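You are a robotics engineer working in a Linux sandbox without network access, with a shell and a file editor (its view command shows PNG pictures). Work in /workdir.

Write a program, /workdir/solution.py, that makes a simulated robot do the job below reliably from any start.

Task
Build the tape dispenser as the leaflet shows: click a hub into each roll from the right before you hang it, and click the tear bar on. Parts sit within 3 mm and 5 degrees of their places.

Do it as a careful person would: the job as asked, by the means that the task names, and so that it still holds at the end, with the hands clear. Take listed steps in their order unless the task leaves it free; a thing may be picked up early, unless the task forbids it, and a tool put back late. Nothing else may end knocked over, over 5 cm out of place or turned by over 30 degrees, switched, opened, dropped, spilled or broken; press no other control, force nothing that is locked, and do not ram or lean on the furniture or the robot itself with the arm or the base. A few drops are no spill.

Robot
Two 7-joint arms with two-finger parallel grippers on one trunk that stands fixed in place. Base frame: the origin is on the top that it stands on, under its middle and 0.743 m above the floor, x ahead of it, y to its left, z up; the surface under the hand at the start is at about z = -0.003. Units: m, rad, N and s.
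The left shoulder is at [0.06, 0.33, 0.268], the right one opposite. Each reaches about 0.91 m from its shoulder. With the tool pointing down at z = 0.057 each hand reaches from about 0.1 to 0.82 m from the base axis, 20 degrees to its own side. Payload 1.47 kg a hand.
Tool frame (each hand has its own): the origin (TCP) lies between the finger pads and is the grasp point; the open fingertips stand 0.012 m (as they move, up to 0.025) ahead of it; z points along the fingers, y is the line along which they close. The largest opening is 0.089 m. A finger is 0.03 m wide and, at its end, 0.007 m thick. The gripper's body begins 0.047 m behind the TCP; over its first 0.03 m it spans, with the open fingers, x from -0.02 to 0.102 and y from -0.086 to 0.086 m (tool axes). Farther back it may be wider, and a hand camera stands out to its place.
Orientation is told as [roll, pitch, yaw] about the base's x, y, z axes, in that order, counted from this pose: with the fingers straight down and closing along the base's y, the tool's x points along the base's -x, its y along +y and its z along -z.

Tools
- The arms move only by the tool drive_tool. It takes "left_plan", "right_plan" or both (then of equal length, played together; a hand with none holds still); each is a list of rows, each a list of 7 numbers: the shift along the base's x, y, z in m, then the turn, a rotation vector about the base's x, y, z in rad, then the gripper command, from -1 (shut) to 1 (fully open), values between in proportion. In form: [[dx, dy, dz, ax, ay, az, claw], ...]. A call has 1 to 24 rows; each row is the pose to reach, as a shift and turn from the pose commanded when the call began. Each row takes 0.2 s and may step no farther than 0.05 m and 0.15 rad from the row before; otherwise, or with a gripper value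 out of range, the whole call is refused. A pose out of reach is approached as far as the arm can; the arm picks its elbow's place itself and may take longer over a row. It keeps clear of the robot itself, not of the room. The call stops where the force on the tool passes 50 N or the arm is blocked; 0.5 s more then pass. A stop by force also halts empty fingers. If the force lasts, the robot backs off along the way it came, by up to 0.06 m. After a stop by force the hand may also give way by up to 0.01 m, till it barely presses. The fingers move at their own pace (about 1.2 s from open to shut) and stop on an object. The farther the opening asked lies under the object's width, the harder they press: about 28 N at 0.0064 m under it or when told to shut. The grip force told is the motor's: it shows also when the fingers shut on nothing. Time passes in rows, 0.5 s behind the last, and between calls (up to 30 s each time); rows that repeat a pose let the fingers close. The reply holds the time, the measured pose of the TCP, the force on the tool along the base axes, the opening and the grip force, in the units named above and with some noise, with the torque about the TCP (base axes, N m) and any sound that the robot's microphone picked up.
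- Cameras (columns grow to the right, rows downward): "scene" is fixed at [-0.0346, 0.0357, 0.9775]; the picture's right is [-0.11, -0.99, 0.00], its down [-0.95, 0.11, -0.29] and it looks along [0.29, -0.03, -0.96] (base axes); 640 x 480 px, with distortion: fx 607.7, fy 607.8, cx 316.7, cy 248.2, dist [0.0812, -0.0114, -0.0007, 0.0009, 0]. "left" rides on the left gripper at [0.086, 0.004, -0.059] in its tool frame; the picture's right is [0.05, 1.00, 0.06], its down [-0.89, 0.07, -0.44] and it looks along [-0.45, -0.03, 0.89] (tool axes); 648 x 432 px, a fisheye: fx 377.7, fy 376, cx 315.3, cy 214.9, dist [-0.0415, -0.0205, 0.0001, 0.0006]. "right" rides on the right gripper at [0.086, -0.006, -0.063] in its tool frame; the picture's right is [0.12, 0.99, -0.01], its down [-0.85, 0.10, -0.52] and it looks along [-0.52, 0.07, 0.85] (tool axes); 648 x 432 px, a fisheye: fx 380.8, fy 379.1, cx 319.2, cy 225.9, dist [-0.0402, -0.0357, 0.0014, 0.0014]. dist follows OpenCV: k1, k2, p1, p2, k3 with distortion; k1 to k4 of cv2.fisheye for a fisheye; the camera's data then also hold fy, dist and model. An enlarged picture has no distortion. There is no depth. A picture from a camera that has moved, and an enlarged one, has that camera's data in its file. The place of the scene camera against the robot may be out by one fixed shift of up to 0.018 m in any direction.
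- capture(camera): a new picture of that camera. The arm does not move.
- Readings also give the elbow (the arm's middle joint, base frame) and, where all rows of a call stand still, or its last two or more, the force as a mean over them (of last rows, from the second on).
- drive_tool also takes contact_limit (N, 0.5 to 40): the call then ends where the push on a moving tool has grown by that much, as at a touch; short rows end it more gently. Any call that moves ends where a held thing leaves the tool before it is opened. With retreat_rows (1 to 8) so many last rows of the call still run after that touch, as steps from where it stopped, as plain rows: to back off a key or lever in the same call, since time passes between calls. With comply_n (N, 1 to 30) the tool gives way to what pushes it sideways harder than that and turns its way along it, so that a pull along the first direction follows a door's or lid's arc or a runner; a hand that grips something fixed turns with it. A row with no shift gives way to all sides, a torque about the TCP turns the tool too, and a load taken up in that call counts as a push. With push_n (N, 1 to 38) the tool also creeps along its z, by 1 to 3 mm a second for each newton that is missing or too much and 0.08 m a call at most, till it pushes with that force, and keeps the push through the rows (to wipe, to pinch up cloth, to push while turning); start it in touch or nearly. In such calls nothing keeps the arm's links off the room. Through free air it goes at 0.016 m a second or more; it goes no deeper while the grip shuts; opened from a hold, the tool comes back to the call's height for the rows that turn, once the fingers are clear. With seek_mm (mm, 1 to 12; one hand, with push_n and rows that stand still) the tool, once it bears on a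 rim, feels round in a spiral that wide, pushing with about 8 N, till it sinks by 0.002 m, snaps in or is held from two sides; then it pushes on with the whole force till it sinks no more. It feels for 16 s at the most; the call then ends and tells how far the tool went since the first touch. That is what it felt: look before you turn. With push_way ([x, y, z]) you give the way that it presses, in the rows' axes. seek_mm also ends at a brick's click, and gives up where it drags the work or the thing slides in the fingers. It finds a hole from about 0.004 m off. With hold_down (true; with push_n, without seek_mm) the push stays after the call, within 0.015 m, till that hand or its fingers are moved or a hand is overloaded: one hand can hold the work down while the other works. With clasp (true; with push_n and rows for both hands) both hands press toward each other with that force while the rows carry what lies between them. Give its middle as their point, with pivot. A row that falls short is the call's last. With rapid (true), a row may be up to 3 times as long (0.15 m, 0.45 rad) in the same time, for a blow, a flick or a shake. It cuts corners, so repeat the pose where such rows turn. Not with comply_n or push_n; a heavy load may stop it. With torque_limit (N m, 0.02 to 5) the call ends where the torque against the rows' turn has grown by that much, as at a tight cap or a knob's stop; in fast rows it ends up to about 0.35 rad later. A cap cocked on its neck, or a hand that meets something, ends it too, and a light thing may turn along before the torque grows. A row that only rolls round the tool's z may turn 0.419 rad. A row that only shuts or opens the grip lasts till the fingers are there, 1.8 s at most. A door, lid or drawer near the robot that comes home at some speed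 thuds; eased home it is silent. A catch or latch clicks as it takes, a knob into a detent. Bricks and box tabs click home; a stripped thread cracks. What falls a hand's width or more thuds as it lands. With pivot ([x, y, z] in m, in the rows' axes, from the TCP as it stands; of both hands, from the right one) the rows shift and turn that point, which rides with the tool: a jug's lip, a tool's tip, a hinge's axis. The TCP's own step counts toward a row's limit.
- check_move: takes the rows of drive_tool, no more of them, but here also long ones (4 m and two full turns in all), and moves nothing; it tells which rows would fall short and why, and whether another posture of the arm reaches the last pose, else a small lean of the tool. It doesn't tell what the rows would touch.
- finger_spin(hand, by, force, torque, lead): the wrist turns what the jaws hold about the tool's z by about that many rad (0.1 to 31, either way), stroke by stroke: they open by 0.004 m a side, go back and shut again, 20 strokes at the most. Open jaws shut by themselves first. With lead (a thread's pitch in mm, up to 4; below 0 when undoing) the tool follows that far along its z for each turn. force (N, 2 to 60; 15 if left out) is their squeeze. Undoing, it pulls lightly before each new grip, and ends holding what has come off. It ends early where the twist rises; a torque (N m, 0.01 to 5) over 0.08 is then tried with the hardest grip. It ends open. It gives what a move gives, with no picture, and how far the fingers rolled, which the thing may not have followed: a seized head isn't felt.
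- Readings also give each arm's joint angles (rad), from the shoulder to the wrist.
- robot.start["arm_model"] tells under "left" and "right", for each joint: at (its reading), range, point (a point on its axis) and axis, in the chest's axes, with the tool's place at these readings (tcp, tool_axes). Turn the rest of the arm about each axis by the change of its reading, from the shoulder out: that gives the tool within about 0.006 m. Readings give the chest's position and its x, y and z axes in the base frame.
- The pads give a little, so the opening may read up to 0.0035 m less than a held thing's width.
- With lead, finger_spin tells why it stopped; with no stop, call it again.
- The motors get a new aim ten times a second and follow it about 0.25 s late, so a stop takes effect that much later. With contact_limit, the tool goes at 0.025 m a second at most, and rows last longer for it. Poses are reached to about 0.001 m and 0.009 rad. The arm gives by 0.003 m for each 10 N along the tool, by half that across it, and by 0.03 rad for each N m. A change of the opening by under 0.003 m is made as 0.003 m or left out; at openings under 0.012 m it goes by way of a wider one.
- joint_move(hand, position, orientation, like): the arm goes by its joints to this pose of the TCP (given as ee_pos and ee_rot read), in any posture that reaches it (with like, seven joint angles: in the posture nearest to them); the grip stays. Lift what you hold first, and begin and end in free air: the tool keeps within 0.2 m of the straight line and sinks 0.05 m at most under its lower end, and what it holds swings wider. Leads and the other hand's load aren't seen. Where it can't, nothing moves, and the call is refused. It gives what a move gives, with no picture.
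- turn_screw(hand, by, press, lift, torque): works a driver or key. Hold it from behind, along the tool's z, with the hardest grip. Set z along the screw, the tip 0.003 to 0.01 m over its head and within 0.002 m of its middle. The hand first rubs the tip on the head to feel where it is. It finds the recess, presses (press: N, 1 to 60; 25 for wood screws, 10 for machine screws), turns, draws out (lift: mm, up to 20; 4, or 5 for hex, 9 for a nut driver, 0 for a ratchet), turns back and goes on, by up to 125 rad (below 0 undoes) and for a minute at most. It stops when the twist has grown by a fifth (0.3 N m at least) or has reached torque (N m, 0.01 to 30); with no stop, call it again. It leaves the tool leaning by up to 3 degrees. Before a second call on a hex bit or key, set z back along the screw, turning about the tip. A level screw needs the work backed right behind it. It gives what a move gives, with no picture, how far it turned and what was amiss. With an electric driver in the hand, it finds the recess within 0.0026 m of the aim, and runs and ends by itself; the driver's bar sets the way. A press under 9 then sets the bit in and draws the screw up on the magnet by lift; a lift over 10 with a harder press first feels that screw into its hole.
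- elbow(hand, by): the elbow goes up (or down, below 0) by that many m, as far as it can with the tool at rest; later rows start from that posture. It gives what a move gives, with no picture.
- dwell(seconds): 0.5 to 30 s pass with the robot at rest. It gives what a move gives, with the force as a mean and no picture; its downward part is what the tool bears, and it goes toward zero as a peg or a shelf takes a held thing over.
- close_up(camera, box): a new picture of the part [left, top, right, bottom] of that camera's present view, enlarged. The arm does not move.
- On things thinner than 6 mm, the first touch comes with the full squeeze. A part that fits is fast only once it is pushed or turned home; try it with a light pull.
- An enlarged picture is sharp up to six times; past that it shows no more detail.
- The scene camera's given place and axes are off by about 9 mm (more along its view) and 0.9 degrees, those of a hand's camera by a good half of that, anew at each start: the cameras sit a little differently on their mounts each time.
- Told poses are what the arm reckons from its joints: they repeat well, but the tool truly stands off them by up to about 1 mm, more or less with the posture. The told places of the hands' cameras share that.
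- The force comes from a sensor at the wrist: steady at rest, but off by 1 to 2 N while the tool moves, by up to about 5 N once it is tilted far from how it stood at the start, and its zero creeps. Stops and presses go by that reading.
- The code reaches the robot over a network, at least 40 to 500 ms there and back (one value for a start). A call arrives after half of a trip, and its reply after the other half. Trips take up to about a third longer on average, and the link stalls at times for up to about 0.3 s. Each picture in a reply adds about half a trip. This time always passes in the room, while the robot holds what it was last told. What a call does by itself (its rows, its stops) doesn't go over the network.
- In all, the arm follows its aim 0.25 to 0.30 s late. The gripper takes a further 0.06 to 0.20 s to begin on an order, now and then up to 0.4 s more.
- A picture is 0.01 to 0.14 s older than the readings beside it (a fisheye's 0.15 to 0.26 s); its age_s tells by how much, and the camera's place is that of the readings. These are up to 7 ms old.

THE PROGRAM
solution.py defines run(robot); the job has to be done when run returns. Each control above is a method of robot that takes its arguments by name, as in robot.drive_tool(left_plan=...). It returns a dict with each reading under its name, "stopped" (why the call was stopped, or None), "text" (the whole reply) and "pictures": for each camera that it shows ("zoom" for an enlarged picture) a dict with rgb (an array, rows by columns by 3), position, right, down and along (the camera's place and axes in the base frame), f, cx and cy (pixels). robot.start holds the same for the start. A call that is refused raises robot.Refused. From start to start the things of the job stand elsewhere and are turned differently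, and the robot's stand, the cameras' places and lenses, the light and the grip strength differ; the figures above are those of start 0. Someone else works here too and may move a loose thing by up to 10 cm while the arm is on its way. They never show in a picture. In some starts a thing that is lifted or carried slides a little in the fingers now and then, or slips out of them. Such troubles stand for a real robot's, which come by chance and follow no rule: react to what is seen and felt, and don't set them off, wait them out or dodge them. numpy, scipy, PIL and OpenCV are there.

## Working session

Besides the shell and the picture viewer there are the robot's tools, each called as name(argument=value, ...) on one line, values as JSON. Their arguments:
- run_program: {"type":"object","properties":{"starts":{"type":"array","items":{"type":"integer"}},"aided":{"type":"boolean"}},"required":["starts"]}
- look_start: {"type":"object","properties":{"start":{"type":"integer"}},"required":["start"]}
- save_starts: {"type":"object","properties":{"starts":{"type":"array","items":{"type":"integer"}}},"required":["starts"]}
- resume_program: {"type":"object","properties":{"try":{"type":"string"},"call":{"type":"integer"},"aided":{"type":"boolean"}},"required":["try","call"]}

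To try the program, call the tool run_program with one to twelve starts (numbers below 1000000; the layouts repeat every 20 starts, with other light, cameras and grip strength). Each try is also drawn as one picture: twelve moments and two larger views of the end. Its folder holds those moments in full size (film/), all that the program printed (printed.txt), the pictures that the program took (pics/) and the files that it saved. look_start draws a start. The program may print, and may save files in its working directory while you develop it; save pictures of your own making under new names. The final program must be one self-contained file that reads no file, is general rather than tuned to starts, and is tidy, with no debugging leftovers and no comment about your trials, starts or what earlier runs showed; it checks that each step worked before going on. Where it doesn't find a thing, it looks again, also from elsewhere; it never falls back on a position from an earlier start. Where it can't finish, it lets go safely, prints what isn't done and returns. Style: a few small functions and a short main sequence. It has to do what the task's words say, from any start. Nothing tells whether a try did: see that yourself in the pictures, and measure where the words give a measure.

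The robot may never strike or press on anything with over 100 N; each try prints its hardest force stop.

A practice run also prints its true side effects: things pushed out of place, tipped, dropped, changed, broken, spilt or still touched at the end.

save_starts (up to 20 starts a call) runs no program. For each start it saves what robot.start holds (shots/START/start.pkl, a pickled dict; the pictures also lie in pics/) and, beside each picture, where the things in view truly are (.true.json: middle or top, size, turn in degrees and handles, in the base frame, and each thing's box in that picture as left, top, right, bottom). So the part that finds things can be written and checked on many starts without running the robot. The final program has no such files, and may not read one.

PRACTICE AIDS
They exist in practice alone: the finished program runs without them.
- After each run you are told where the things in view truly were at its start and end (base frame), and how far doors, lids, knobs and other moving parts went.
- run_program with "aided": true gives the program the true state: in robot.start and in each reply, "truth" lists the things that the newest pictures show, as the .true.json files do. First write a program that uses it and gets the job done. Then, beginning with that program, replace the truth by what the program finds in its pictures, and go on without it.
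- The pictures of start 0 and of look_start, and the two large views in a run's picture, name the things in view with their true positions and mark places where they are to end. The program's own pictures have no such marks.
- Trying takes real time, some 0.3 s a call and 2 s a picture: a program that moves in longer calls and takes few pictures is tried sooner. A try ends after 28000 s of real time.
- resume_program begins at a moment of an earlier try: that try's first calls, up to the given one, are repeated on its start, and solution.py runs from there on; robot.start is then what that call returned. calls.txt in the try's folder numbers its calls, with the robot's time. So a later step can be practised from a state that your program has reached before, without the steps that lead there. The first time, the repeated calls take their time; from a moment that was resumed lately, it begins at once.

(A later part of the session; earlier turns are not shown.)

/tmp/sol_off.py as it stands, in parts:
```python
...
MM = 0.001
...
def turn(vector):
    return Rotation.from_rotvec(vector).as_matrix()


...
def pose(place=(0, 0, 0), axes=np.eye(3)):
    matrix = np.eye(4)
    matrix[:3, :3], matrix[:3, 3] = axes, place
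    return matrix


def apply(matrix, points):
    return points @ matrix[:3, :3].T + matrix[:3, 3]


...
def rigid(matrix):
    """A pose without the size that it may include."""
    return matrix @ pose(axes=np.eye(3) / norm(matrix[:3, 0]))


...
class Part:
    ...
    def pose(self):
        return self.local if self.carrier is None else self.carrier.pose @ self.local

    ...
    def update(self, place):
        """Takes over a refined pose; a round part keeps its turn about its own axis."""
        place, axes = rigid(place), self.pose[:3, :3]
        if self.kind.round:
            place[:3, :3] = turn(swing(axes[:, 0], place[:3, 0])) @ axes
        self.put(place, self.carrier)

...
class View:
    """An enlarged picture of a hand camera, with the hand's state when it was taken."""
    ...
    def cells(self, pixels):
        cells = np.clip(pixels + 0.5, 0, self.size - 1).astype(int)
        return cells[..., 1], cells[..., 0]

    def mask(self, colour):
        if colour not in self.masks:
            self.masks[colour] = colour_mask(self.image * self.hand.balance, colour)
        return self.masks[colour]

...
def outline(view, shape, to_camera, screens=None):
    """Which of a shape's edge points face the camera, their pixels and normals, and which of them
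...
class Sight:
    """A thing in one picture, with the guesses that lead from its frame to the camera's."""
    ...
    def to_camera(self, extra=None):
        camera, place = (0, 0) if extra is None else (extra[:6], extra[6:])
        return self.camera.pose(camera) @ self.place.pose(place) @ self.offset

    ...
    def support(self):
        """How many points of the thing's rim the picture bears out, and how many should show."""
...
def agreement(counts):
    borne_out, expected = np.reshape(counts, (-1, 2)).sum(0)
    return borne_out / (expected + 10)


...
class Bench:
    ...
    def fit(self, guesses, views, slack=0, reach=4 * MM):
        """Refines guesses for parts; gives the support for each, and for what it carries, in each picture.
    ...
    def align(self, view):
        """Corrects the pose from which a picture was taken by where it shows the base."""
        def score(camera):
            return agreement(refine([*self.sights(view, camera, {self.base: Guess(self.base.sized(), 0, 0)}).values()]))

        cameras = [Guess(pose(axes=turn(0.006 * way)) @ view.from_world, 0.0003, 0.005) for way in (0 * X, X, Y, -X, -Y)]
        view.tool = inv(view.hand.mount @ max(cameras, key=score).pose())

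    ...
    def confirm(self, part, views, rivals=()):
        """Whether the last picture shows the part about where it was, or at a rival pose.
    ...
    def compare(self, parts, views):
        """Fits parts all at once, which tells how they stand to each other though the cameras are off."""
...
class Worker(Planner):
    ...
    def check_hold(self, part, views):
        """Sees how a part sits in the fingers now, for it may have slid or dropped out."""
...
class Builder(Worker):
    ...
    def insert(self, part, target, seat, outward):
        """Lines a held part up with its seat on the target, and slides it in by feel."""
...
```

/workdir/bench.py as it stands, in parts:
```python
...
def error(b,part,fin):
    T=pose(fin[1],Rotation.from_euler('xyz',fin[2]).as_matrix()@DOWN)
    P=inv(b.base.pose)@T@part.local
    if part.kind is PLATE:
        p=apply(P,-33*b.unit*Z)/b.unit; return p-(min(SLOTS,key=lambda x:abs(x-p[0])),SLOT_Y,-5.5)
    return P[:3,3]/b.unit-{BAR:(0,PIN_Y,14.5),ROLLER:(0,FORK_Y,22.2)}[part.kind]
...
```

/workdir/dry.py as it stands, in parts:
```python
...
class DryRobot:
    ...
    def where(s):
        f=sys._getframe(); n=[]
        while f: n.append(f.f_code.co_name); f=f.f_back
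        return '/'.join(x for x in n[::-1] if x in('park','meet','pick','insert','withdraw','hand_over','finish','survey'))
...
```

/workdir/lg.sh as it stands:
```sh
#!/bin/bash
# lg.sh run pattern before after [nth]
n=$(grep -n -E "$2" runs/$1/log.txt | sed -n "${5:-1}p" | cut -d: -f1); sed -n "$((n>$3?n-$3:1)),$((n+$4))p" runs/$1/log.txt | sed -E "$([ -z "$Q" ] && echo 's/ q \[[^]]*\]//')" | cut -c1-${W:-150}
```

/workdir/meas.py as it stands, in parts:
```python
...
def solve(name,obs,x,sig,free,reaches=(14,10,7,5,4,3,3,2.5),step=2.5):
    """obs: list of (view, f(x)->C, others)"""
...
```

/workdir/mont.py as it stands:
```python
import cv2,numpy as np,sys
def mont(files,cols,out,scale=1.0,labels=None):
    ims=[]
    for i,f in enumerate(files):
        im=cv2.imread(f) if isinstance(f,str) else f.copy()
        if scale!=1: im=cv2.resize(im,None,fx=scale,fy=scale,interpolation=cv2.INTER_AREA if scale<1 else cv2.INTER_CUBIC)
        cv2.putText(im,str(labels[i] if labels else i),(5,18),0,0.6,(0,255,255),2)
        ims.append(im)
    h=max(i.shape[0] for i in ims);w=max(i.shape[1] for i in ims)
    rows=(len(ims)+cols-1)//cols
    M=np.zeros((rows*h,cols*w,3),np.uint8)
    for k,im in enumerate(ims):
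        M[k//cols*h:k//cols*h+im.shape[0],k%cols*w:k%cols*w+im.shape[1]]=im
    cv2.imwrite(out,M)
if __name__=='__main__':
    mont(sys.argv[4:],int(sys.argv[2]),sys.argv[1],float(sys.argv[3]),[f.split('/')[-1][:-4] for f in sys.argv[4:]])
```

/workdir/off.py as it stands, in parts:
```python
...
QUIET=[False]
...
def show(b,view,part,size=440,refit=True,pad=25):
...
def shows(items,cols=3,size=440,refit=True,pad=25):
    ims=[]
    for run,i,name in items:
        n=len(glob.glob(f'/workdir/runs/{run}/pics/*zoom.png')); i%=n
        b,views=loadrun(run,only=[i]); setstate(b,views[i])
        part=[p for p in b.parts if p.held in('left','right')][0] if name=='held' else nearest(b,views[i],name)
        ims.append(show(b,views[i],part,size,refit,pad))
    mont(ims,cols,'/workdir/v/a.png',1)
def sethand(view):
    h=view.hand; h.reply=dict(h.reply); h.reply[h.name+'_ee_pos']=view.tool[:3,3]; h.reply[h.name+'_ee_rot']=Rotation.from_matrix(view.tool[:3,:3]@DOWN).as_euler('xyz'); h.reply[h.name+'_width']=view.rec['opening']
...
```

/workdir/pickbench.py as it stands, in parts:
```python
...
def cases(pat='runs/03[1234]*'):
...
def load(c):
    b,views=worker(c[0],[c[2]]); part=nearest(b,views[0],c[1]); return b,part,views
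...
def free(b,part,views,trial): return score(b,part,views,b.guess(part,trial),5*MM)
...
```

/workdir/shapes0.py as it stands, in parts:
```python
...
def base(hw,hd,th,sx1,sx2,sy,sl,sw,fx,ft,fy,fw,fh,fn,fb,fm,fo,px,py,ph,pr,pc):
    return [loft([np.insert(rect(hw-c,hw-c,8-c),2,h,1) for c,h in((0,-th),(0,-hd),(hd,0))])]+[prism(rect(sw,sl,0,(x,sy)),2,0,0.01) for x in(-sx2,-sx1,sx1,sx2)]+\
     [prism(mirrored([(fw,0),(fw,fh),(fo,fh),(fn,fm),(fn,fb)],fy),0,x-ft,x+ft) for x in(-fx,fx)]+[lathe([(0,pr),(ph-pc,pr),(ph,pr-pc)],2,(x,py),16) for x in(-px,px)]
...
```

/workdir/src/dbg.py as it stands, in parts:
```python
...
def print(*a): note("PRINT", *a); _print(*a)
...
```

```bash
cd /workdir; W=140 ./lg.sh 041_start200 "PRINT" 0 110 1 | grep -v "^fits\|KEYS\|elbow" | grep "found\|chose\|PRINT\|confirm tear\|contact_limit': 6" | head -36; grep "contact_limit': 6" runs/041_start200/log.txt | tail -11 | sed -E 's/ q \[[^]]*\]//' | cut -c1-130
```

```text
PRINT Setback: the left hand did not arrive: stopped in row 11 (left hand): the held thing left the tool; the commanded pose is now the meas
chose 2.02 left [0.24 0.22 0.299] [0.037 -0.098 0] -2.34
chose 2.05 left [0.34 0.15 0.299] [0.171 0.088 -0] -2.43
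confirm tear bar [0.935 0.903 0.887] [262 262 262] [0.748 0.522 0.921 -3.26 -14.9 -0.69]
confirm tear bar [0.719 0.781 0.81] [260 255 255] [2.01 1.27 4.32 114.6 -22.3 4.35]
confirm tear bar [0.935 0.895 0.879] [262 262 262] [4.44 0.122 5.78 124.7 -27.1 -62.4]
confirm tear bar [0.571 0.519 0.436] [330 332 332] [-1.14 0.242 -0.646 124.1 51.4 -49.5]
confirm tear bar [0.334 0.633 0.311] [331 331 331] [-2.63 0.978 -3.12 114.1 -114.5 -76.5]
confirm tear bar [0.719 0.779 0.81] [260 255 255] [-0.145 0.253 -0.74 -12.8 -5.38 6.1]
found tear bar [0.209 0.116 0.018] [0.129 0.992 -0.002]
chose 2.5 left [0.197 0.073 0.03] [0.125 -0.033 0] -1.84
confirm tear bar [0.714] [258] [-1.02 -2.8 8.76 55.3 354.8 51.4]
confirm tear bar [0.38] [258] [-3.05 -1.44 -2.39 17.6 222.7 36.8]
confirm tear bar [0.432] [260] [-1.63 1.46 -4.05 -45 43.1 20.6]
confirm tear bar [0.514] [259] [-0.895 2.06 -9.32 -246.5 313.5 106.6]
confirm tear bar [0.655] [257] [-1.46 0.518 8.62 58.3 353.9 51.1]
confirm tear bar [0.672 0.607] [258 246] [-0.278 1.68 -5.86 24.8 38.6 1.39]
confirm tear bar [0.262 0.28] [249 248] [1.58 -2.53 6.35 -10.2 -108.5 -13.4]
confirm tear bar [0.607 0.287] [258 248] [0.174 1.97 0.694 0.154 1 2.09]
confirm tear bar [0.407 0.308] [258 246] [-0.99 0.435 0.476 13 160.6 22.4]
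confirm tear bar [0.557 0.535] [258 248] [-1.5 0.457 -5.78 3.51 5.9 -0.075]
  #213 l 463.3 [202.3 69.5 32.4] [-0.405 0.103 -1.84] F [-0.5, 0.7, -0.1] w 38.4 {'contact_limit': 6}
chose 0.585 left [0.318 0.027 0.264] [-0.785 0 0] 2.89
  #226 r 491 [349.5 -59.9 217.4] [-0.836 0.028 -3.12] F [0.6, -0.2, -1.0] w 27.3 {'contact_limit': 6} stopped in row 12 (right hand): the fo
PRINT Setback: something is in the way of the tear bar.
chose 0.623 left [0.27 0.03 0.267] [-0.811 -0 0] 2.89
chose 1.84 right [0.29 -0.22 0.219] [0.389 -0.007 0] 2.24
  #243 r 523 [314.4 -53.5 221.3] [-0.714 -0.005 -3.13] F [0.4, -0.3, -0.6] w 27.3 {'contact_limit': 6} stopped in row 12 (right hand): the f
PRINT Setback: something is in the way of the tear bar.
chose 0.554 left [0.259 0.027 0.269] [-0.763 -0 0] 2.88
chose 1.84 right [0.29 -0.22 0.219] [0.452 -0.041 0] 2.95
  #260 r 553.1 [303.3 -54.9 221.9] [-0.742 -0.028 -3.11] F [0.5, -0.3, -0.9] w 27.3 {'contact_limit': 6} stopped in row 12 (right hand): the
PRINT Setback: something is in the way of the tear bar.
  #226 r 491 [349.5 -59.9 217.4] [-0.836 0.028 -3.12] F [0.6, -0.2, -1.0] w 27.3 {'contact_limit': 6} stopped in row 12 (right han
  #243 r 523 [314.4 -53.5 221.3] [-0.714 -0.005 -3.13] F [0.4, -0.3, -0.6] w 27.3 {'contact_limit': 6} stopped in row 12 (right ha
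  #260 r 553.1 [303.3 -54.9 221.9] [-0.742 -0.028 -3.11] F [0.5, -0.3, -0.9] w 27.3 {'contact_limit': 6} stopped in row 12 (right 
  #274 r 581.1 [362.9 -51.8 215] [-0.857 0.036 -3.12] F [0.6, -1.7, -1.5] w 27.6 {'contact_limit': 6}
  #293 r 616.2 [364 -114.5 222] [-0.745 0.007 -3.12] F [0.3, -2.9, 0.0] w 27.6 {'contact_limit': 6}
  #309 r 646.8 [292.1 -118.2 226.6] [-0.836 0.033 -3.11] F [0.6, 0.0, -1.4] w 27.3 {'contact_limit': 6} stopped in row 11 (right h
  #329 r 684.2 [303.3 -118.8 224.4] [-0.805 0.019 -3.1] F [1.1, -0.6, -1.6] w 27.3 {'contact_limit': 6} stopped in row 11 (right h
  #344 r 711.1 [363.9 -58.7 225.2] [-0.792 0.005 -3.1] F [0.3, -0.5, -1.3] w 27.3 {'contact_limit': 6} stopped in row 11 (right ha
  #361 r 741.1 [303.8 -59.2 226.4] [-0.77 0.009 -3.12] F [1.2, -1.0, -1.8] w 27.3 {'contact_limit': 6} stopped in row 11 (right ha
  #381 r 777.9 [361.6 -61 226.8] [-0.794 0.035 -3.11] F [0.7, -0.2, -1.0] w 27.3 {'contact_limit': 6} stopped in row 10 (right han
  #403 r 818.1 [367 0.4 224.5] [-0.792 -0.007 -3.11] F [0.5, -0.4, -1.6] w 27.3 {'contact_limit': 6} stopped in row 11 (right hand
```

```bash
cd /workdir; W=150 ./lg.sh 041_start200 "#213 " 0 24 1 | grep -v "KEYS\|elbow" ; grep -n "^  view\|PRINT\|^hold" runs/041_start200/log.txt | sed -n '/PRINT/,$p' | cut -c1-130 | sed -n '10,36p'
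```

```text
  #213 l 463.3 [202.3 69.5 32.4] [-0.405 0.103 -1.84] F [-0.5, 0.7, -0.1] w 38.4 {'contact_limit': 6}
  #214 l 465.1 [202.7 69.4 32.6] [-0.407 0.1 -1.84] F [-0.8, 0.6, 0.1] w 30 
  #215 l 466.8 [202.4 69.7 57.4] [-0.407 0.099 -1.83] F [-0.5, 0.3, -1.1] w 30 
  #216 r 469.1 [340.7 -359.8 218.8] [-0.302 -0.475 2.29] F [0.5, -0.1, -0.2] w 27.3 
chose 0.585 left [0.318 0.027 0.264] [-0.785 0 0] 2.89
  #217 l 473.2 [259.5 47.9 215.5] [0.166 -0.314 -2.63] F [-0.5, 0.5, -0.9] w 30 
  #218 l 476.7 [317.3 27.1 263.6] [0.765 0.171 2.96] F [-0.6, 0.6, -1.1] w 30 
  #219 r 480.1 [362 -147.9 314.8] [-0.783 -0.002 3.14] F [0.8, 0.2, -0.6] w 27.3 
  #220 l 481.6 [317.6 -22.7 214] [0.77 0.175 2.96] F [-0.6, 0.6, -0.4] w 30 
  #221 r 483.4 [362.5 -98.5 265.1] [-0.784 -0.002 -3.14] F [0.6, -0.1, -0.6] w 27.3 
  view 65 left
  view 66 right
fits tear bar [0.477]
fits tear bar [0.562 0.589 0.594 0.492]
hold tear bar 0.477 0.594 [-13.7 -0.079 4.59] [0.024 0.017 -0.003] [30 -0.079 22.5]
compare [[0.54 0.494] [245 262] [0.9 -0.4 0.9 32.8 -6.6 6.6]]
  #224 r 486.3 [349.9 -87.1 243.1] [-0.833 0.019 -3.12] F [0.7, 0.1, -0.5] w 27.3 
  #225 r 487.7 [349.3 -88 243.7] [-0.836 0.019 -3.12] F [0.7, 0.2, -0.5] w 27.3 
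  #226 r 491 [349.5 -59.9 217.4] [-0.836 0.028 -3.12] F [0.6, -0.2, -1.0] w 27.3 {'contact_limit': 6} stopped in row 12 (right hand): the force on the
  #227 r 493 [351.4 -91.6 247.5] [-0.841 0.019 -3.12] F [0.9, -0.1, -0.6] w 27.3 
PRINT Setback: something is in the way of the tear bar.
  #228 l 494.5 [318.2 -20.5 212.5] [0.764 0.169 2.97] F [-0.4, 0.3, -0.8] w 30.3 
  #229 r 496.3 [352 -143.6 294.2] [-0.843 0.019 -3.11] F [0.8, 0.1, -0.7] w 27.3 
  #230 l 498.2 [317.8 29.3 261.8] [0.764 0.169 2.97] F [-1.0, 0.0, -1.1] w 30.3 
459:PRINT Setback: something is in the way of the tear bar.
474:  view 67 left
475:  view 68 right
478:hold tear bar 0.497 0.618 [11.9 -0.172 -0.457] [-0.101 0.008 -0.002] [42.9 0.48 21.7]
483:PRINT Setback: something is in the way of the tear bar.
495:  view 69 left
496:  view 70 right
499:hold tear bar 0.485 0.48 [0.331 1.18 0.062] [-0.028 0.001 -0.027] [42.2 -0.755 21.3]
507:PRINT Setback: something is in the way of the tear bar.
519:  view 71 left
520:  view 72 right
523:hold tear bar 0.441 0.545 [0.49 -1.44 1.47] [0.101 -0.001 0.027] [41.5 -3.47 23]
529:PRINT Setback: the tear bar is not between the fingers.
542:  view 73 left
543:  view 74 right
546:hold tear bar 0.471 0.552 [1.14 0.498 0.583] [-0.099 0.003 -0.004] [42.1 -2.51 23.4]
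555:PRINT Setback: the tear bar is not between the fingers.
567:  view 75 left
568:  view 76 right
571:hold tear bar 0.432 0.57 [-10.2 -0.272 -2.05] [0.074 0.001 0.002] [32.5 -3.8 21.2]
578:PRINT Setback: something is in the way of the tear bar.
593:  view 77 left
594:  view 78 right
597:hold tear bar 0.554 0.585 [-0.024 0.591 0.162] [0.004 0 -0.006] [32.2 -3.79 20.8]
605:PRINT Setback: something is in the way of the tear bar.
617:  view 79 left
618:  view 80 right
```

```bash
cd /workdir; rm -f v/a.png; python3 -c "
from off import *
shows([('041_start200',i,'bar') for i in (62,63,64,65,66,70)],3,430,refit=False)"
```

```text
(no output)
```

View /workdir/v/a.png

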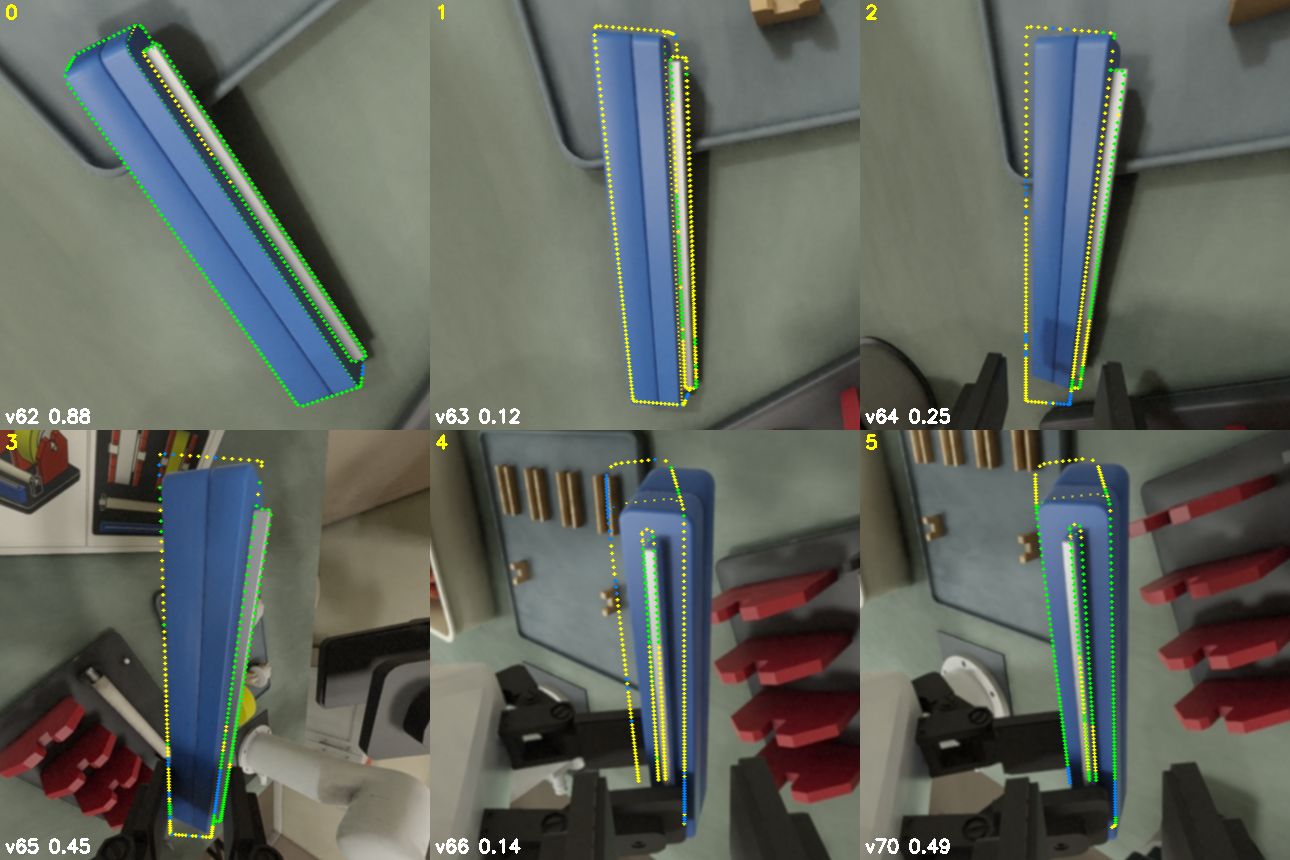

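```bash
cd /workdir; cat pickbench.py; sed -n '/PRINT/,$p' runs/041_start206/log.txt | grep "found\|PRINT\|contact_limit': 6\|^  view" | sed -E 's/ q \[[^]]*\]//' | cut -c1-125 | awk '/^  view/{printf "v%s ",$2; next}{print}' | head -32
```

```text
from off import *
import re
from multiprocessing import Pool
QUIET[0]=True
def cases(pat='runs/03[1234]*'):
    out=[]
    for r in sorted(glob.glob(pat)):
        L=open(r+'/log.txt').read().splitlines(); vs=[]; started=False
        for i,l in enumerate(L):
            started|=l.startswith('STEP')
            if l.startswith('  view'):
                vs.append(int(l.split()[1])); m=re.match(r'confirm (\D+) \[(\S+)\] ',L[i+1])
                if m and started: out.append((r[5:],m[1],vs[-1]))
    return out
def load(c):
    b,views=worker(c[0],[c[2]]); part=nearest(b,views[0],c[1]); return b,part,views
def score(b,part,views,g,reach):
    counts=sum(b.fit({part:g},views,reach=reach).values()); return agreement(counts),g.pose()
def free(b,part,views,trial): return score(b,part,views,b.guess(part,trial),5*MM)
def level(b,part,views,trial):
    _,p=score(b,part,views,Guess(part.sized(trial),(0.004,0.004,0),(0,0,0.1)),5*MM)
    return score(b,part,views,b.guess(part,rigid(p)),2*MM)
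def one(c):
    b,part,views=load(c); R=[]
    for f in (free,level):
        for way in (0*X,X,Y,-X,-Y):
            s,p=f(b,part,views,pose(0.005*way)@part.pose); R.append((s,(p-part.pose)[2,3]/MM,norm(rigid(p)[2,:3]-part.pose[2,:3])))
    return R
if __name__=='__main__':
    C=cases()
    with Pool(2) as p: E=np.array(p.map(one,C))
    pickle.dump((C,E),open('/tmp/pb.pkl','wb'))
    for name in sorted({c[1] for c in C}):
        e=E[[c[1]==name for c in C]][:,:,0]
        print(name,len(e),*[f'{t}: {x.mean():.2f} <.52:{(x<.52).sum()} <.72:{(x<.72).sum()} |' for t,x in (('free1',e[:,0]),('free5',e[:,:5].max(1)),('level1',e[:,5]),('level5',e[:,5:].max(1)),('all',e.max(1)))])
PRINT Setback: the left hand did not arrive: stopped in row 20 (left hand): the held thing left the tool; the commanded pose 
v62 v63 v64 v65 v66 found tear bar [0.291 0.13 0.022] [0.009 1 0.005]
v67 v68   #227 l 441.4 [335 139.4 55.1] [0.061 0.005 -3.05] F [-2.3, 0.2, 5.4] w 37.2 {'contact_limit': 6} stopped in row 3 (left han
PRINT Setback: something is in the way of the tear bar.
v69 v70   #241 l 462.4 [343.4 134.9 55.9] [0.012 0.007 -3.06] F [-1.0, 1.0, 2.0] w 37.2 {'contact_limit': 6} stopped in row 3 (left h
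PRINT Setback: something is in the way of the tear bar.
v71 v72 PRINT Setback: the tear bar is not where it was.
v73 v74 v75 v76 v77 v78 v79 v80 v81 v82 v83 v84 v85 found tear bar [0.324 0.132 0.023] [0.011 1 0.02]
v86 found silver roll [0.368 0.394 0.035] [0.019 0.998 -0.057]
v87 v88 PRINT Setback: the tear bar is not where it was.
v89 v90 v91 v92 found tear bar [0.311 0.134 0.015] [0.025 0.988 -0.154]
v93 v94   #304 l 562.4 [350 130.4 61] [0 0.005 -3.07] F [-2.3, -0.1, 3.5] w 34.4 {'contact_limit': 6} stopped in row 3 (left hand): t
PRINT Setback: something is in the way of the tear bar.
v95 v96   #318 l 583.8 [269.3 123.8 60.9] [0.047 0.007 -3.06] F [-2.7, -0.7, 4.4] w 37.5 {'contact_limit': 6} stopped in row 3 (left 
PRINT Setback: something is in the way of the tear bar.
v97 v98   #332 l 605.6 [351.2 129.6 60.2] [-0.012 0.014 -3.06] F [-2.0, 0.2, 3.0] w 34.4 {'contact_limit': 6} stopped in row 3 (left 
PRINT Setback: something is in the way of the tear bar.
v99 v100 v101 v102 v103 v104 v105 v106 v107 v108 v109 v110 v111 found tear bar [0.309 0.135 0.02] [-0.003 0.999 -0.051]
v112 v113 v114 v115 v116 v117 PRINT Setback: the tear bar is not where it was.
v118 v119 v120 v121 v122 found tear bar [0.289 0.128 0.028] [0.031 0.994 0.104]
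v123 v124 v125 v126 v127 PRINT Setback: the tear bar is not where it was.
v128 v129 v130 found tear bar [0.305 0.134 0.013] [-0.001 0.966 -0.258]
v131 v132 v133 v134 found silver roll [0.324 0.262 0.055] [0.037 -0.003 0.999]
v135 v136 v137 v138 PRINT Setback: the tear bar is not where it was.
v139 v140 v141 v142 found tear bar [0.307 0.138 0.033] [0.105 0.932 -0.346]
v143 v144 v145 v146 v147 PRINT Setback: the tear bar is not where it was.
PRINT Not done: tear bar, hub of the silver roll, silver roll, hub of the yellow roll, yellow roll
```

```bash
cd /workdir; rm -f v/a.png; python3 -c "
from off import *
shows([('041_start206',i,'bar') for i in (66,67,68,71,72,94)],3,430,refit=False,pad=60)"; W=140 ./lg.sh 041_start206 "PRINT" 10 4 1 | grep -v "^fits\|KEYS"
```

```text
  view 61 left
confirm base [0.849 0.814] [992 925] [0.008 0.34 0.165 0.522 0.661 -1.33]
hold tear bar 0.694 0.782 [-0.593 0.158 0.246] [0.027 0.012 0.024] [0.157 0.158 23.8]
compare [[0.657 0.577] [241 200] [0 0.1 -0 0.1 -0.4 0.5]] [[0.659 0.69] [214 277] [0.2 0.2 -0.4 7.1 2.3 -0.4]]
off [-63.8 -0.69 68.3] [-0.036 -0.01 -0.027]
  #202 l 398.3 [291.6 147.7 165.2] [0.052 0.745 -3.02] F [0.1, -0.1, -0.3] w 16.8 
  #203 l 402.5 [292.4 148.4 72] [0.052 0.745 -3.02] F [0.0, -0.2, 0.2] w 0 {'contact_limit': 8} stopped in row 20 (left hand): the held thin
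PRINT Setback: the left hand did not arrive: stopped in row 20 (left hand): the held thing left the tool; the commanded pose is now the meas
  #204 l 403.7 [292.3 148.5 72.1] [0.052 0.745 -3.02] F [0.1, -0.4, 0.4] w 0 
  #205 l 406.3 [292.3 148.5 72.1] [0.052 0.745 -3.02] F [-0.1, -0.2, 0.2] w 88.8 
  #206 l 407.9 [244.7 145.8 123] [0.052 0.745 -3.02] F [0.0, -0.1, 0.1] w 88.8 
  #207 l 408.9 [244.9 146.2 155.7] [0.052 0.745 -3.02] F [0.0, -0.5, 0.1] w 88.8 
```

View /workdir/v/a.png

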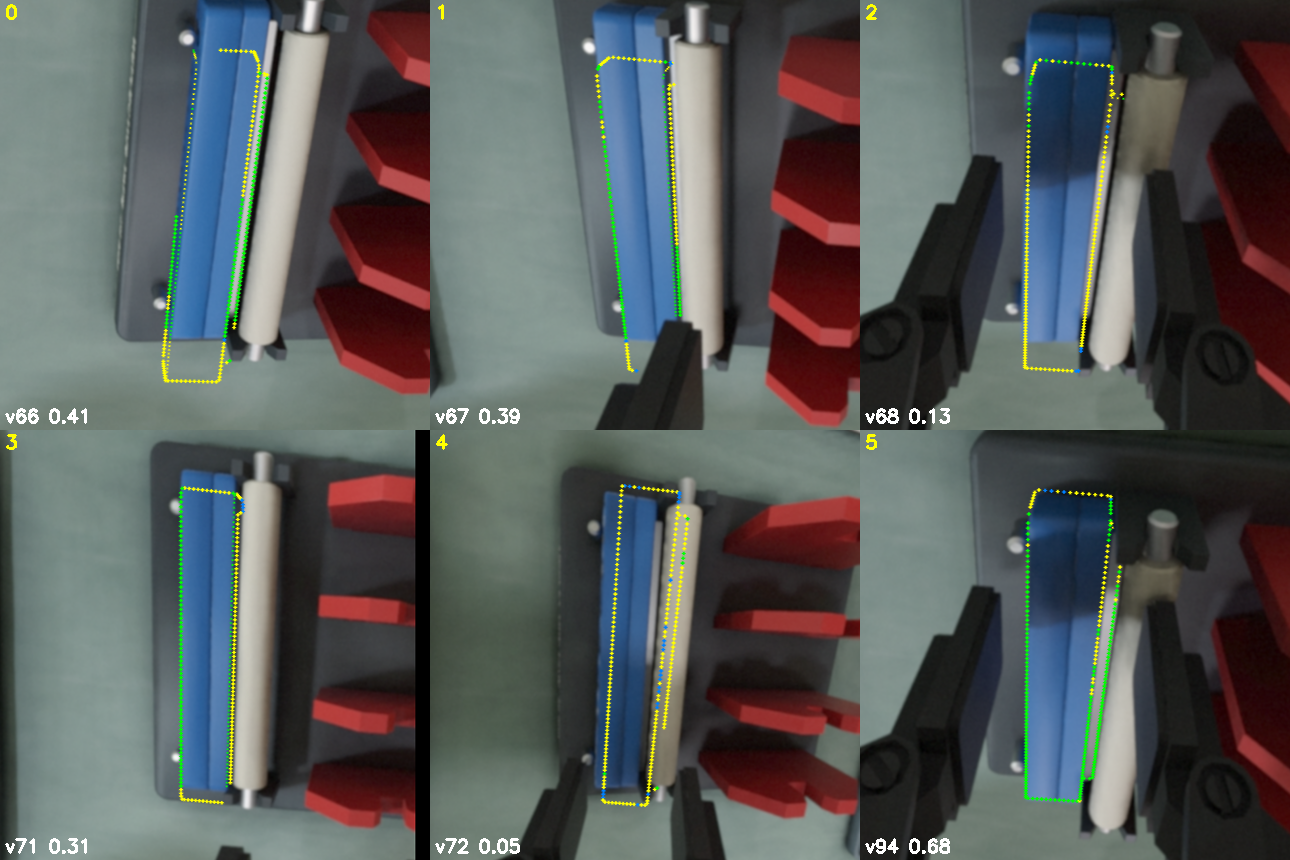

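```bash
cd /workdir; cp -r src src_v7; cat bench.py; cat findbench.py; sed -n '91,125p' off.py
```

```text
from off import *
import re
from multiprocessing import Pool
QUIET[0]=True
def cases(run):
    L=open(f'runs/{run}/log.txt').read().splitlines(); out=[]; pairs=[]; vs=[]; last=None; fin=None
    for l in L:
        m=re.match(r'  #\d+ ([lr]) \S+ \[(.*?)\] \[(.*?)\]',l)
        if m: last=(m[1],np.array(m[2].split(),float)/1000,np.array(m[3].split(),float))
        if l.startswith('  view'): vs.append(int(l.split()[1]))
        if l.startswith('off '): pairs.append(vs[-2:])
        if l.startswith(('SHORT','SOUGHT')): fin=last
        if l.startswith('INSPECT'):
            if float(l.split()[3])>0.45 and pairs: out.append((run,' '.join(l.split()[1:3]),pairs,fin))
        if l.startswith(('STEP','PRINT')): pairs=[]
    return out
def load(case):
    run,name,pairs,fin=case
    idx=[i for p in pairs for i in p]
    b,views=worker(run,idx[2:]+idx[:2]); views=views[-2:]+views[:-2]
    part=[p for p in b.parts if p.carrier in b.hands][0]
    return b,part,[views[k:k+2] for k in range(0,len(views),2)]
def error(b,part,fin):
    T=pose(fin[1],Rotation.from_euler('xyz',fin[2]).as_matrix()@DOWN)
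    P=inv(b.base.pose)@T@part.local
    if part.kind is PLATE:
        p=apply(P,-33*b.unit*Z)/b.unit; return p-(min(SLOTS,key=lambda x:abs(x-p[0])),SLOT_Y,-5.5)
    return P[:3,3]/b.unit-{BAR:(0,PIN_Y,14.5),ROLLER:(0,FORK_Y,22.2)}[part.kind]
def evaluate(methods,name='side plate',pat='runs/03[12]*',verbose=False):
    C=[c for r in sorted(glob.glob(pat)) for c in cases(r[5:]) if c[1]==name]
    global M; M=methods
    with Pool(2) as p: E=np.array(p.map(one,C))
    for k,m in enumerate(methods): print(m.__name__,len(C),'mean',E[:,k].mean(0).round(2),'sd',E[:,k].std(0).round(2),'max',abs(E[:,k]).max(0).round(1),'x>1.3:',(abs(E[:,k,0])>1.3).sum())
    return C,E
def one(c):
    R=[]
    for m in M:
        b,part,pairs=load(c)
        for views in pairs:
            for v in views: sethand(v)
            try: m(b,part,views)
            except Setback: pass
        R.append(error(b,part,c[3]))
    return R
def current(b,part,views): b.check_hold(part,views); b.confirm(b.base,views); b.compare([b.base,part],views)
def own(b,part,views): current(b,part,views[1:])
def ownhold(b,part,views): b.check_hold(part,views[1:]); b.confirm(b.base,views); b.compare([b.base,part],views)
def blind(b,part,views): b.confirm(b.base,views[1:])
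if __name__=='__main__': evaluate([current,own,ownhold,blind])
from off import *
import re
from multiprocessing import Pool
QUIET[0]=True
def cases(name,pat='runs/03[1234]*'):
    out=[]
    for r in sorted(glob.glob(pat)):
        V=pickle.load(open(r+'/views.pkl','rb')); L=open(r+'/log.txt').read().splitlines(); vs=[]; started=False
        for l in L:
            started|=l.startswith('STEP')
            if l.startswith('  view'): vs.append(int(l.split()[1]))
            if l.startswith('found '+name) and vs[-1]+1<len(V):
                wide=[v for v in vs[:-1] if V[v]['pic']['f']<420]
                if started or abs(float(l.split()[-1][:-1]))<.5: out.append((r[5:],wide[-2:] if started else list(range(8)),vs[-1],name))
    return out
def one(c):
    run,wide,por,name=c
    b,views=worker(run,wide+[por]); part=nearest(b,views[-1],name); place=part.pose[:3,3]; part.put(None)
    for p in b.parts:
        if p.pose is None and p is not part: p.kind=BASE
    b.scrutinise=lambda part,v,rivals=(): b.confirm(part,views,[*rivals,part.turned_round()])
    b.find(part.kind,views[:-1],place,(0.07,0.07))
    if part.pose is None: return 0,0,0,0*X
    c=b.fit({part:Guess(part.sized(),0,0)},views,reach=1.5*MM)[part]
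    return agreement(c),agreement(c[-1]),(part.pose[2,3]-b.table)/MM,part.pose[:3,2]
def go(C):
    with Pool(2) as p: return p.map(one,C)
if __name__=='__main__':
    C=cases('tear bar'); R=[go(C)]
    body,blade=prism(oblong(75.2, 8.8, 3.5), 2, -14.5, BAR_TOP),prism(oblong(68.2, 1.2), 2, BAR_TOP, 14.3)
    BAR.shape=Shape([body,prism(oblong(75.2,8.8,3.5),2,-0.3,-0.29)],2,[blade]); R.append(go(C))
    for c,*rs in zip(C,*R): print(c[0],c[2],*[f'| {a:.2f} {b:.2f} z{z:.0f} {u.round(2)}' for a,b,z,u in rs])
def sethand(view):
    h=view.hand; h.reply=dict(h.reply); h.reply[h.name+'_ee_pos']=view.tool[:3,3]; h.reply[h.name+'_ee_rot']=Rotation.from_matrix(view.tool[:3,:3]@DOWN).as_euler('xyz'); h.reply[h.name+'_width']=view.rec['opening']
def worker(run,idx):
    b,views=loadrun(run,only=idx); b.__class__=Builder; views=[views[i] for i in idx]
    setstate(b,views[-1])
    for v in views: sethand(v)
    for p in b.parts:
        if p.held: p.put(p.pose,{'left':b.left,'right':b.right,'base':b.base}[p.held])
    return b,views
def raw(items,cols=3,size=440,gamma=0.6):
    ims=[]
    for run,i in items:
        im=cv2.imread(sorted(glob.glob(f'/workdir/runs/{run}/pics/*zoom.png'))[i]); k=size/max(im.shape[:2])
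        ims.append(cv2.resize(np.uint8(255*(im/255)**gamma),None,fx=k,fy=k,interpolation=cv2.INTER_AREA))
    mont(ims,cols,'/workdir/v/a.png',1,[i for _,i in items])
```

```bash
cd /workdir; cat > convbench.py <<'E'
from off import *
import pickbench as PB
from multiprocessing import Pool
QUIET[0]=True
def mk(sched,pullback=False):
    def refine(sights, reach=4 * MM):
        guesses = list(dict.fromkeys(guess for sight in sights for guess in (sight.camera, sight.place)))
        stiffness = np.concatenate([guess.spread for guess in guesses]) ** -2
        ends = np.cumsum([len(guess.spread) for guess in guesses])
        slots = dict(zip(guesses, np.split(np.arange(ends[-1]), ends)))
        for share,K in sched:
            equations = [sight.equations(reach * share) for sight in sights]
            step = np.zeros(len(stiffness))
            for _ in range(6):
                matrix = np.diag(stiffness*K)
                pull = -stiffness * np.concatenate([guess.change for guess in guesses])*(K if pullback else 1)
                for sight, (slopes, offsets, clarity, tolerance) in zip(sights, equations):
                    own = np.r_[slots[sight.camera], slots[sight.place]]
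                    weighted = slopes.T * clarity / (1 + ((offsets - slopes @ step[own]) / tolerance) ** 2) ** 2
                    matrix[np.ix_(own, own)] += weighted @ slopes
                    pull[own] += weighted @ offsets
                step = np.linalg.solve(matrix, pull)
            for guess in guesses: guess.change += step[slots[guess]]
        return np.array([sight.support() for sight in sights])
    return refine
SH=(1,.7,.45,.3,.2,.15)
def one(c):
    b,part,views=PB.load(c); rng=np.random.default_rng(c[2]); P=part.pose
    starts=[P]+[pose(P[:3,3]+rng.normal(0,.0025,3)*(1,1,.5),turn(rng.normal(0,.025,3))@P[:3,:3]) for _ in range(5)]
    R=[]
    for f in V.values():
        f(); r=[]
        for T in starts:
            s,p=PB.free(b,part,views,T); r.append((s,(p-P)[2,3]/MM,norm(rigid(p)[2,:3]-P[2,:3])*(not part.kind.round)))
        R.append(r)
    return R
def go(variants,per=24):
    global V; V=variants
    A=PB.cases('runs/0[34][1-5]*'); C=[]
    for name in sorted({c[1] for c in A}):
        a=[c for c in A if c[1]==name]; C+=a[::max(1,len(a)//per)]
    with Pool(2) as p: E=np.array(p.map(one,C))
    for name in sorted({c[1] for c in C}):
        e=E[[c[1]==name for c in C]]; top=e[...,0].max((1,2))
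        print(f'{name:13}',len(e),*[f'| {t}: {e[:,k,:,0].mean():.2f} ok {(e[:,k,:,0]>top[:,None]-.08).mean():.2f} tilt {(e[:,k,:,2]>.15).mean():.2f}' for k,t in enumerate(V)])
    return C,E
def use(r):
    def f(): S.refine=r
    return f
if __name__=='__main__':
    go({'now':use(mk([(s,1) for s in SH])),'damp':use(mk(list(zip((1,1,.7,.45,.3,.2,.15),(1e4,3e3,1e3,100,10,1,1))))),'pull':use(mk(list(zip((1,1,.7,.45,.3,.2,.15),(1e4,3e3,1e3,300,100,10,1))),True)),'hard':use(mk(list(zip((1,1,.7,.45,.3,.3,.2,.15),(1e4,1e4,1e4,1e4,1e3,100,10,1)))))})
E
time python3 convbench.py
```

```text
guide roller  47 | now: 0.76 ok 0.70 tilt 0.00 | damp: 0.63 ok 0.44 tilt 0.00 | pull: 0.57 ok 0.33 tilt 0.00 | hard: 0.55 ok 0.29 tilt 0.00
hub           29 | now: 0.74 ok 0.67 tilt 0.00 | damp: 0.75 ok 0.74 tilt 0.00 | pull: 0.74 ok 0.72 tilt 0.00 | hard: 0.72 ok 0.70 tilt 0.00
side plate    26 | now: 0.77 ok 0.83 tilt 0.00 | damp: 0.76 ok 0.79 tilt 0.00 | pull: 0.74 ok 0.72 tilt 0.00 | hard: 0.71 ok 0.69 tilt 0.00
silver roll   42 | now: 0.85 ok 0.88 tilt 0.00 | damp: 0.83 ok 0.83 tilt 0.00 | pull: 0.79 ok 0.73 tilt 0.00 | hard: 0.75 ok 0.62 tilt 0.00
tear bar      25 | now: 0.59 ok 0.47 tilt 0.26 | damp: 0.52 ok 0.37 tilt 0.01 | pull: 0.49 ok 0.27 tilt 0.00 | hard: 0.48 ok 0.25 tilt 0.01
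yellow roll   37 | now: 0.86 ok 0.87 tilt 0.00 | damp: 0.84 ok 0.85 tilt 0.00 | pull: 0.80 ok 0.74 tilt 0.00 | hard: 0.75 ok 0.62 tilt 0.00
real	1m52.756s
user	3m34.936s
sys	0m0.905s
```

```bash
cd /workdir; cat > /tmp/c2.py <<'E'
import sys; sys.path.insert(0,'/workdir')
from convbench import *
def edges_near(self, pixels, normals, reach, favour=None):
    steps = np.arange(-int(reach) - 2, int(reach) + 3)
    lines = pixels[:, None] + steps[:, None] * normals[:, None]
    sideways = (normals[:, ::-1] * (1, -1))[:, None]
    profile = sum(cv2.remap(self.image, np.float32(lines + side * sideways), None, cv2.INTER_LINEAR, borderMode=cv2.BORDER_REPLICATE) for side in (-2, 0, 2)) / 3
    slope = norm(profile[:, 2:] - profile[:, :-2], axis=2)
    before, here, after = slope[:, :-2], slope[:, 1:-1], slope[:, 2:]
    contrast = here ** 2 / (profile[:, 2:-2].mean(2) + 10)
    clarity = ((here >= before) & (here > after) & (contrast > 0.1)) * contrast / (contrast + 1)
    f=1
    if favour is not None:
        m=favour[0][self.cells(lines)]; f=1+P['k']*favour[1][:,None]*(m[:,:-4]&~m[:,4:])
    best = np.arange(len(pixels)), (clarity * f* np.exp(-(steps[2:-2] / reach) ** 2)).argmax(1)
    fraction = 0.5 * (before - after)[best] / np.minimum((before - 2 * here + after)[best], -1e-6)
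    return steps[2:-2][best[1]] + np.clip(fraction, -1, 1), (clarity*(f if P['w'] else 1))[best]
def equations(self, reach):
    view, now, count = self.view, self.to_camera(), 6 + len(self.place.change)
    chosen, pixels, normals, rim = outline(view, self.kind.shape, now, self.screens)
    points = self.kind.shape.points[chosen]
    if not len(points): return np.zeros((0, count)), np.zeros(0), np.zeros(0), 1
    coarse=reach>P['c']
    reach = np.clip(reach * view.focal / norm(now[:3, 3]), 2.5, 30)
    slopes = [((view.pixels(apply(self.to_camera(extra), points)) - pixels) * normals).sum(1) * 1e6 for extra in np.eye(count) * 1e-6]
    plain=rim&~self.kind.shape.trim[chosen]
    o,c=view.edges_near(pixels, normals, reach,(view.mask(self.kind.colour),plain) if coarse else None)
    if coarse and P['only']: c=c*np.where(plain,1,.1)
    return np.array(slopes).T, o,c, reach / (P['t'] if coarse else 4)
View.edges_near=edges_near; Sight.equations=equations
P={}
def var(**k):
    def f(): P.update(dict(k=0,w=0,only=0,c=.002,t=4),**k)
    return f
if __name__=='__main__': go({'k3':var(k=3),'k3w':var(k=3,w=1),'k3wt2':var(k=3,w=1,t=2),'t2':var(t=2)})
E
time python3 /tmp/c2.py
```

```text
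guide roller  47 | k3: 0.79 ok 0.74 tilt 0.00 | k3w: 0.81 ok 0.79 tilt 0.00 | k3wt2: 0.82 ok 0.86 tilt 0.00 | t2: 0.78 ok 0.70 tilt 0.00
hub           29 | k3: 0.75 ok 0.70 tilt 0.00 | k3w: 0.77 ok 0.75 tilt 0.00 | k3wt2: 0.80 ok 0.83 tilt 0.00 | t2: 0.78 ok 0.75 tilt 0.00
side plate    26 | k3: 0.80 ok 0.92 tilt 0.01 | k3w: 0.81 ok 0.94 tilt 0.01 | k3wt2: 0.83 ok 0.98 tilt 0.01 | t2: 0.79 ok 0.87 tilt 0.01
silver roll   42 | k3: 0.85 ok 0.89 tilt 0.00 | k3w: 0.87 ok 0.93 tilt 0.00 | k3wt2: 0.88 ok 0.97 tilt 0.00 | t2: 0.87 ok 0.92 tilt 0.00
tear bar      25 | k3: 0.61 ok 0.43 tilt 0.27 | k3w: 0.64 ok 0.55 tilt 0.27 | k3wt2: 0.65 ok 0.61 tilt 0.29 | t2: 0.61 ok 0.44 tilt 0.24
yellow roll   37 | k3: 0.88 ok 0.91 tilt 0.00 | k3w: 0.91 ok 0.97 tilt 0.00 | k3wt2: 0.92 ok 0.99 tilt 0.00 | t2: 0.89 ok 0.94 tilt 0.00
real	1m53.554s
user	3m33.626s
sys	0m1.045s
```

```bash
cd /workdir; cat > /tmp/c3.py <<'E'
import sys; sys.path.insert(0,'/tmp')
from c2 import *
C,E=go({'k8t2':var(k=8,w=1,t=2),'k8t1':var(k=8,w=1,t=1),'only':var(k=8,w=1,t=1.5,only=1),'all':var(k=8,w=1,t=2,c=0)})
ims=[]
for c,e in zip(C,E):
    if c[1]=='tear bar' and e[0,0,2]>.15 and len(ims)<6:
        var(k=8,w=1,t=2)(); b,part,views=PB.load(c); ims.append(show(b,views[0],part,430)); print(c,e[0,:,0],e[0,:,2])
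mont(ims,3,'/workdir/v/a.png',1)
E
rm -f v/a.png; time python3 /tmp/c3.py
```

```text
guide roller  47 | k8t2: 0.82 ok 0.83 tilt 0.00 | k8t1: 0.80 ok 0.81 tilt 0.00 | only: 0.81 ok 0.81 tilt 0.00 | all: 0.82 ok 0.82 tilt 0.00
hub           29 | k8t2: 0.82 ok 0.87 tilt 0.00 | k8t1: 0.82 ok 0.89 tilt 0.00 | only: 0.82 ok 0.89 tilt 0.00 | all: 0.82 ok 0.90 tilt 0.00
side plate    26 | k8t2: 0.84 ok 0.92 tilt 0.02 | k8t1: 0.85 ok 0.97 tilt 0.04 | only: 0.86 ok 0.96 tilt 0.04 | all: 0.85 ok 0.97 tilt 0.02
silver roll   42 | k8t2: 0.89 ok 0.97 tilt 0.00 | k8t1: 0.88 ok 0.97 tilt 0.00 | only: 0.89 ok 0.98 tilt 0.00 | all: 0.89 ok 0.97 tilt 0.00
tear bar      25 | k8t2: 0.66 ok 0.59 tilt 0.28 | k8t1: 0.65 ok 0.61 tilt 0.20 | only: 0.65 ok 0.58 tilt 0.19 | all: 0.68 ok 0.63 tilt 0.30
yellow roll   37 | k8t2: 0.92 ok 0.99 tilt 0.00 | k8t1: 0.92 ok 0.99 tilt 0.00 | only: 0.92 ok 1.00 tilt 0.00 | all: 0.92 ok 0.99 tilt 0.00
('033_start107', 'tear bar', 70) [0.458 0.513 0.572 0.448 0.445 0.591] [0.156 0.005 0.042 0.159 0.158 0.07 ]
('034_start112', 'tear bar', 64) [0.506 0.419 0.434 0.421 0.419 0.362] [0.242 0.251 0.241 0.269 0.249 0.104]
('041_start206', 'tear bar', 87) [0.548 0.546 0.543 0.236 0.415 0.565] [0.186 0.186 0.186 0.599 0.305 0.247]
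real	1m44.824s
user	3m19.943s
sys	0m1.058s
```

View /workdir/v/a.png

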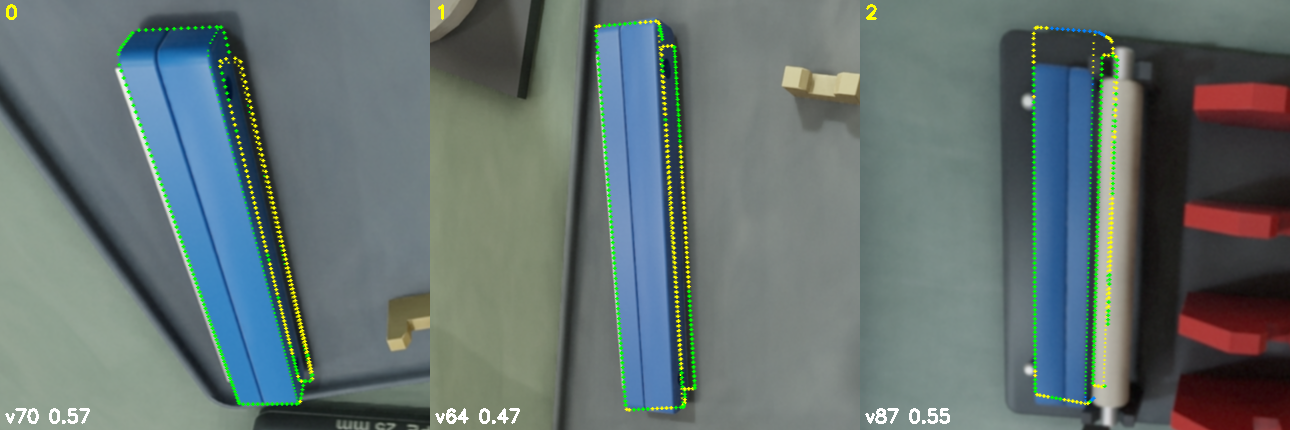

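```bash
cd /workdir; cat > /tmp/c4.py <<'E'
import sys; sys.path.insert(0,'/tmp')
from c2 import *
import bench as B
VS={'old':var(),'k5':var(k=5,w=1,t=2),'all':var(k=5,w=1,t=2,c=0),'all3':var(k=5,w=1,t=3,c=0)}
def one(c):
    R=[]
    for v in VS.values():
        v(); b,part,pairs=B.load(c); sc=[]
        for views in pairs:
            for w in views: sethand(w)
            g=b.guess(b.base,pose((.002,-.002,0))@b.base.pose); s0=agreement(sum(b.fit({b.base:g},views,reach=5*MM).values())[-1])
            try:
                b.confirm(b.base,views); b.align(views[0]); b.check_hold(part,views)
            except Setback: pass
            k=b.compare([b.base,part],views); sc=[s0,agreement(k[b.base]),agreement(k[part])]
        R.append([*B.error(b,part,c[3]),*sc])
    return R
C=[c for r in sorted(glob.glob('runs/0[34][15]*')) for c in B.cases(r[5:]) if c[1]=='side plate'][::3]
with Pool(2) as p: E=np.array(p.map(one,C))
for k,m in enumerate(VS): print(m,len(C),'mean',E[:,k].mean(0).round(2),'sd',E[:,k].std(0).round(2),'max',abs(E[:,k,:3]).max(0).round(1),'min',E[:,k,3:].min(0).round(2))
E
time timeout 570 python3 /tmp/c4.py
```

```text
old 32 mean [-0.17  0.04 -0.21  0.79  0.79  0.75] sd [0.39 0.35 0.77 0.09 0.07 0.08] max [0.9 0.7 3.1] min [0.52 0.63 0.58]
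k5 32 mean [-0.16  0.04 -0.2   0.8   0.79  0.75] sd [0.37 0.34 0.77 0.08 0.06 0.08] max [0.9 0.7 3.2] min [0.67 0.63 0.58]
all 32 mean [-0.17  0.02 -0.36  0.8   0.79  0.77] sd [0.43 0.31 0.82 0.09 0.06 0.07] max [1.3 0.6 3. ] min [0.52 0.66 0.59]
all3 32 mean [-0.19  0.02 -0.32  0.8   0.78  0.77] sd [0.44 0.32 0.8  0.09 0.06 0.07] max [1.3 0.6 3. ] min [0.53 0.6  0.6 ]
real	4m2.903s
user	7m31.276s
sys	0m6.369s
```

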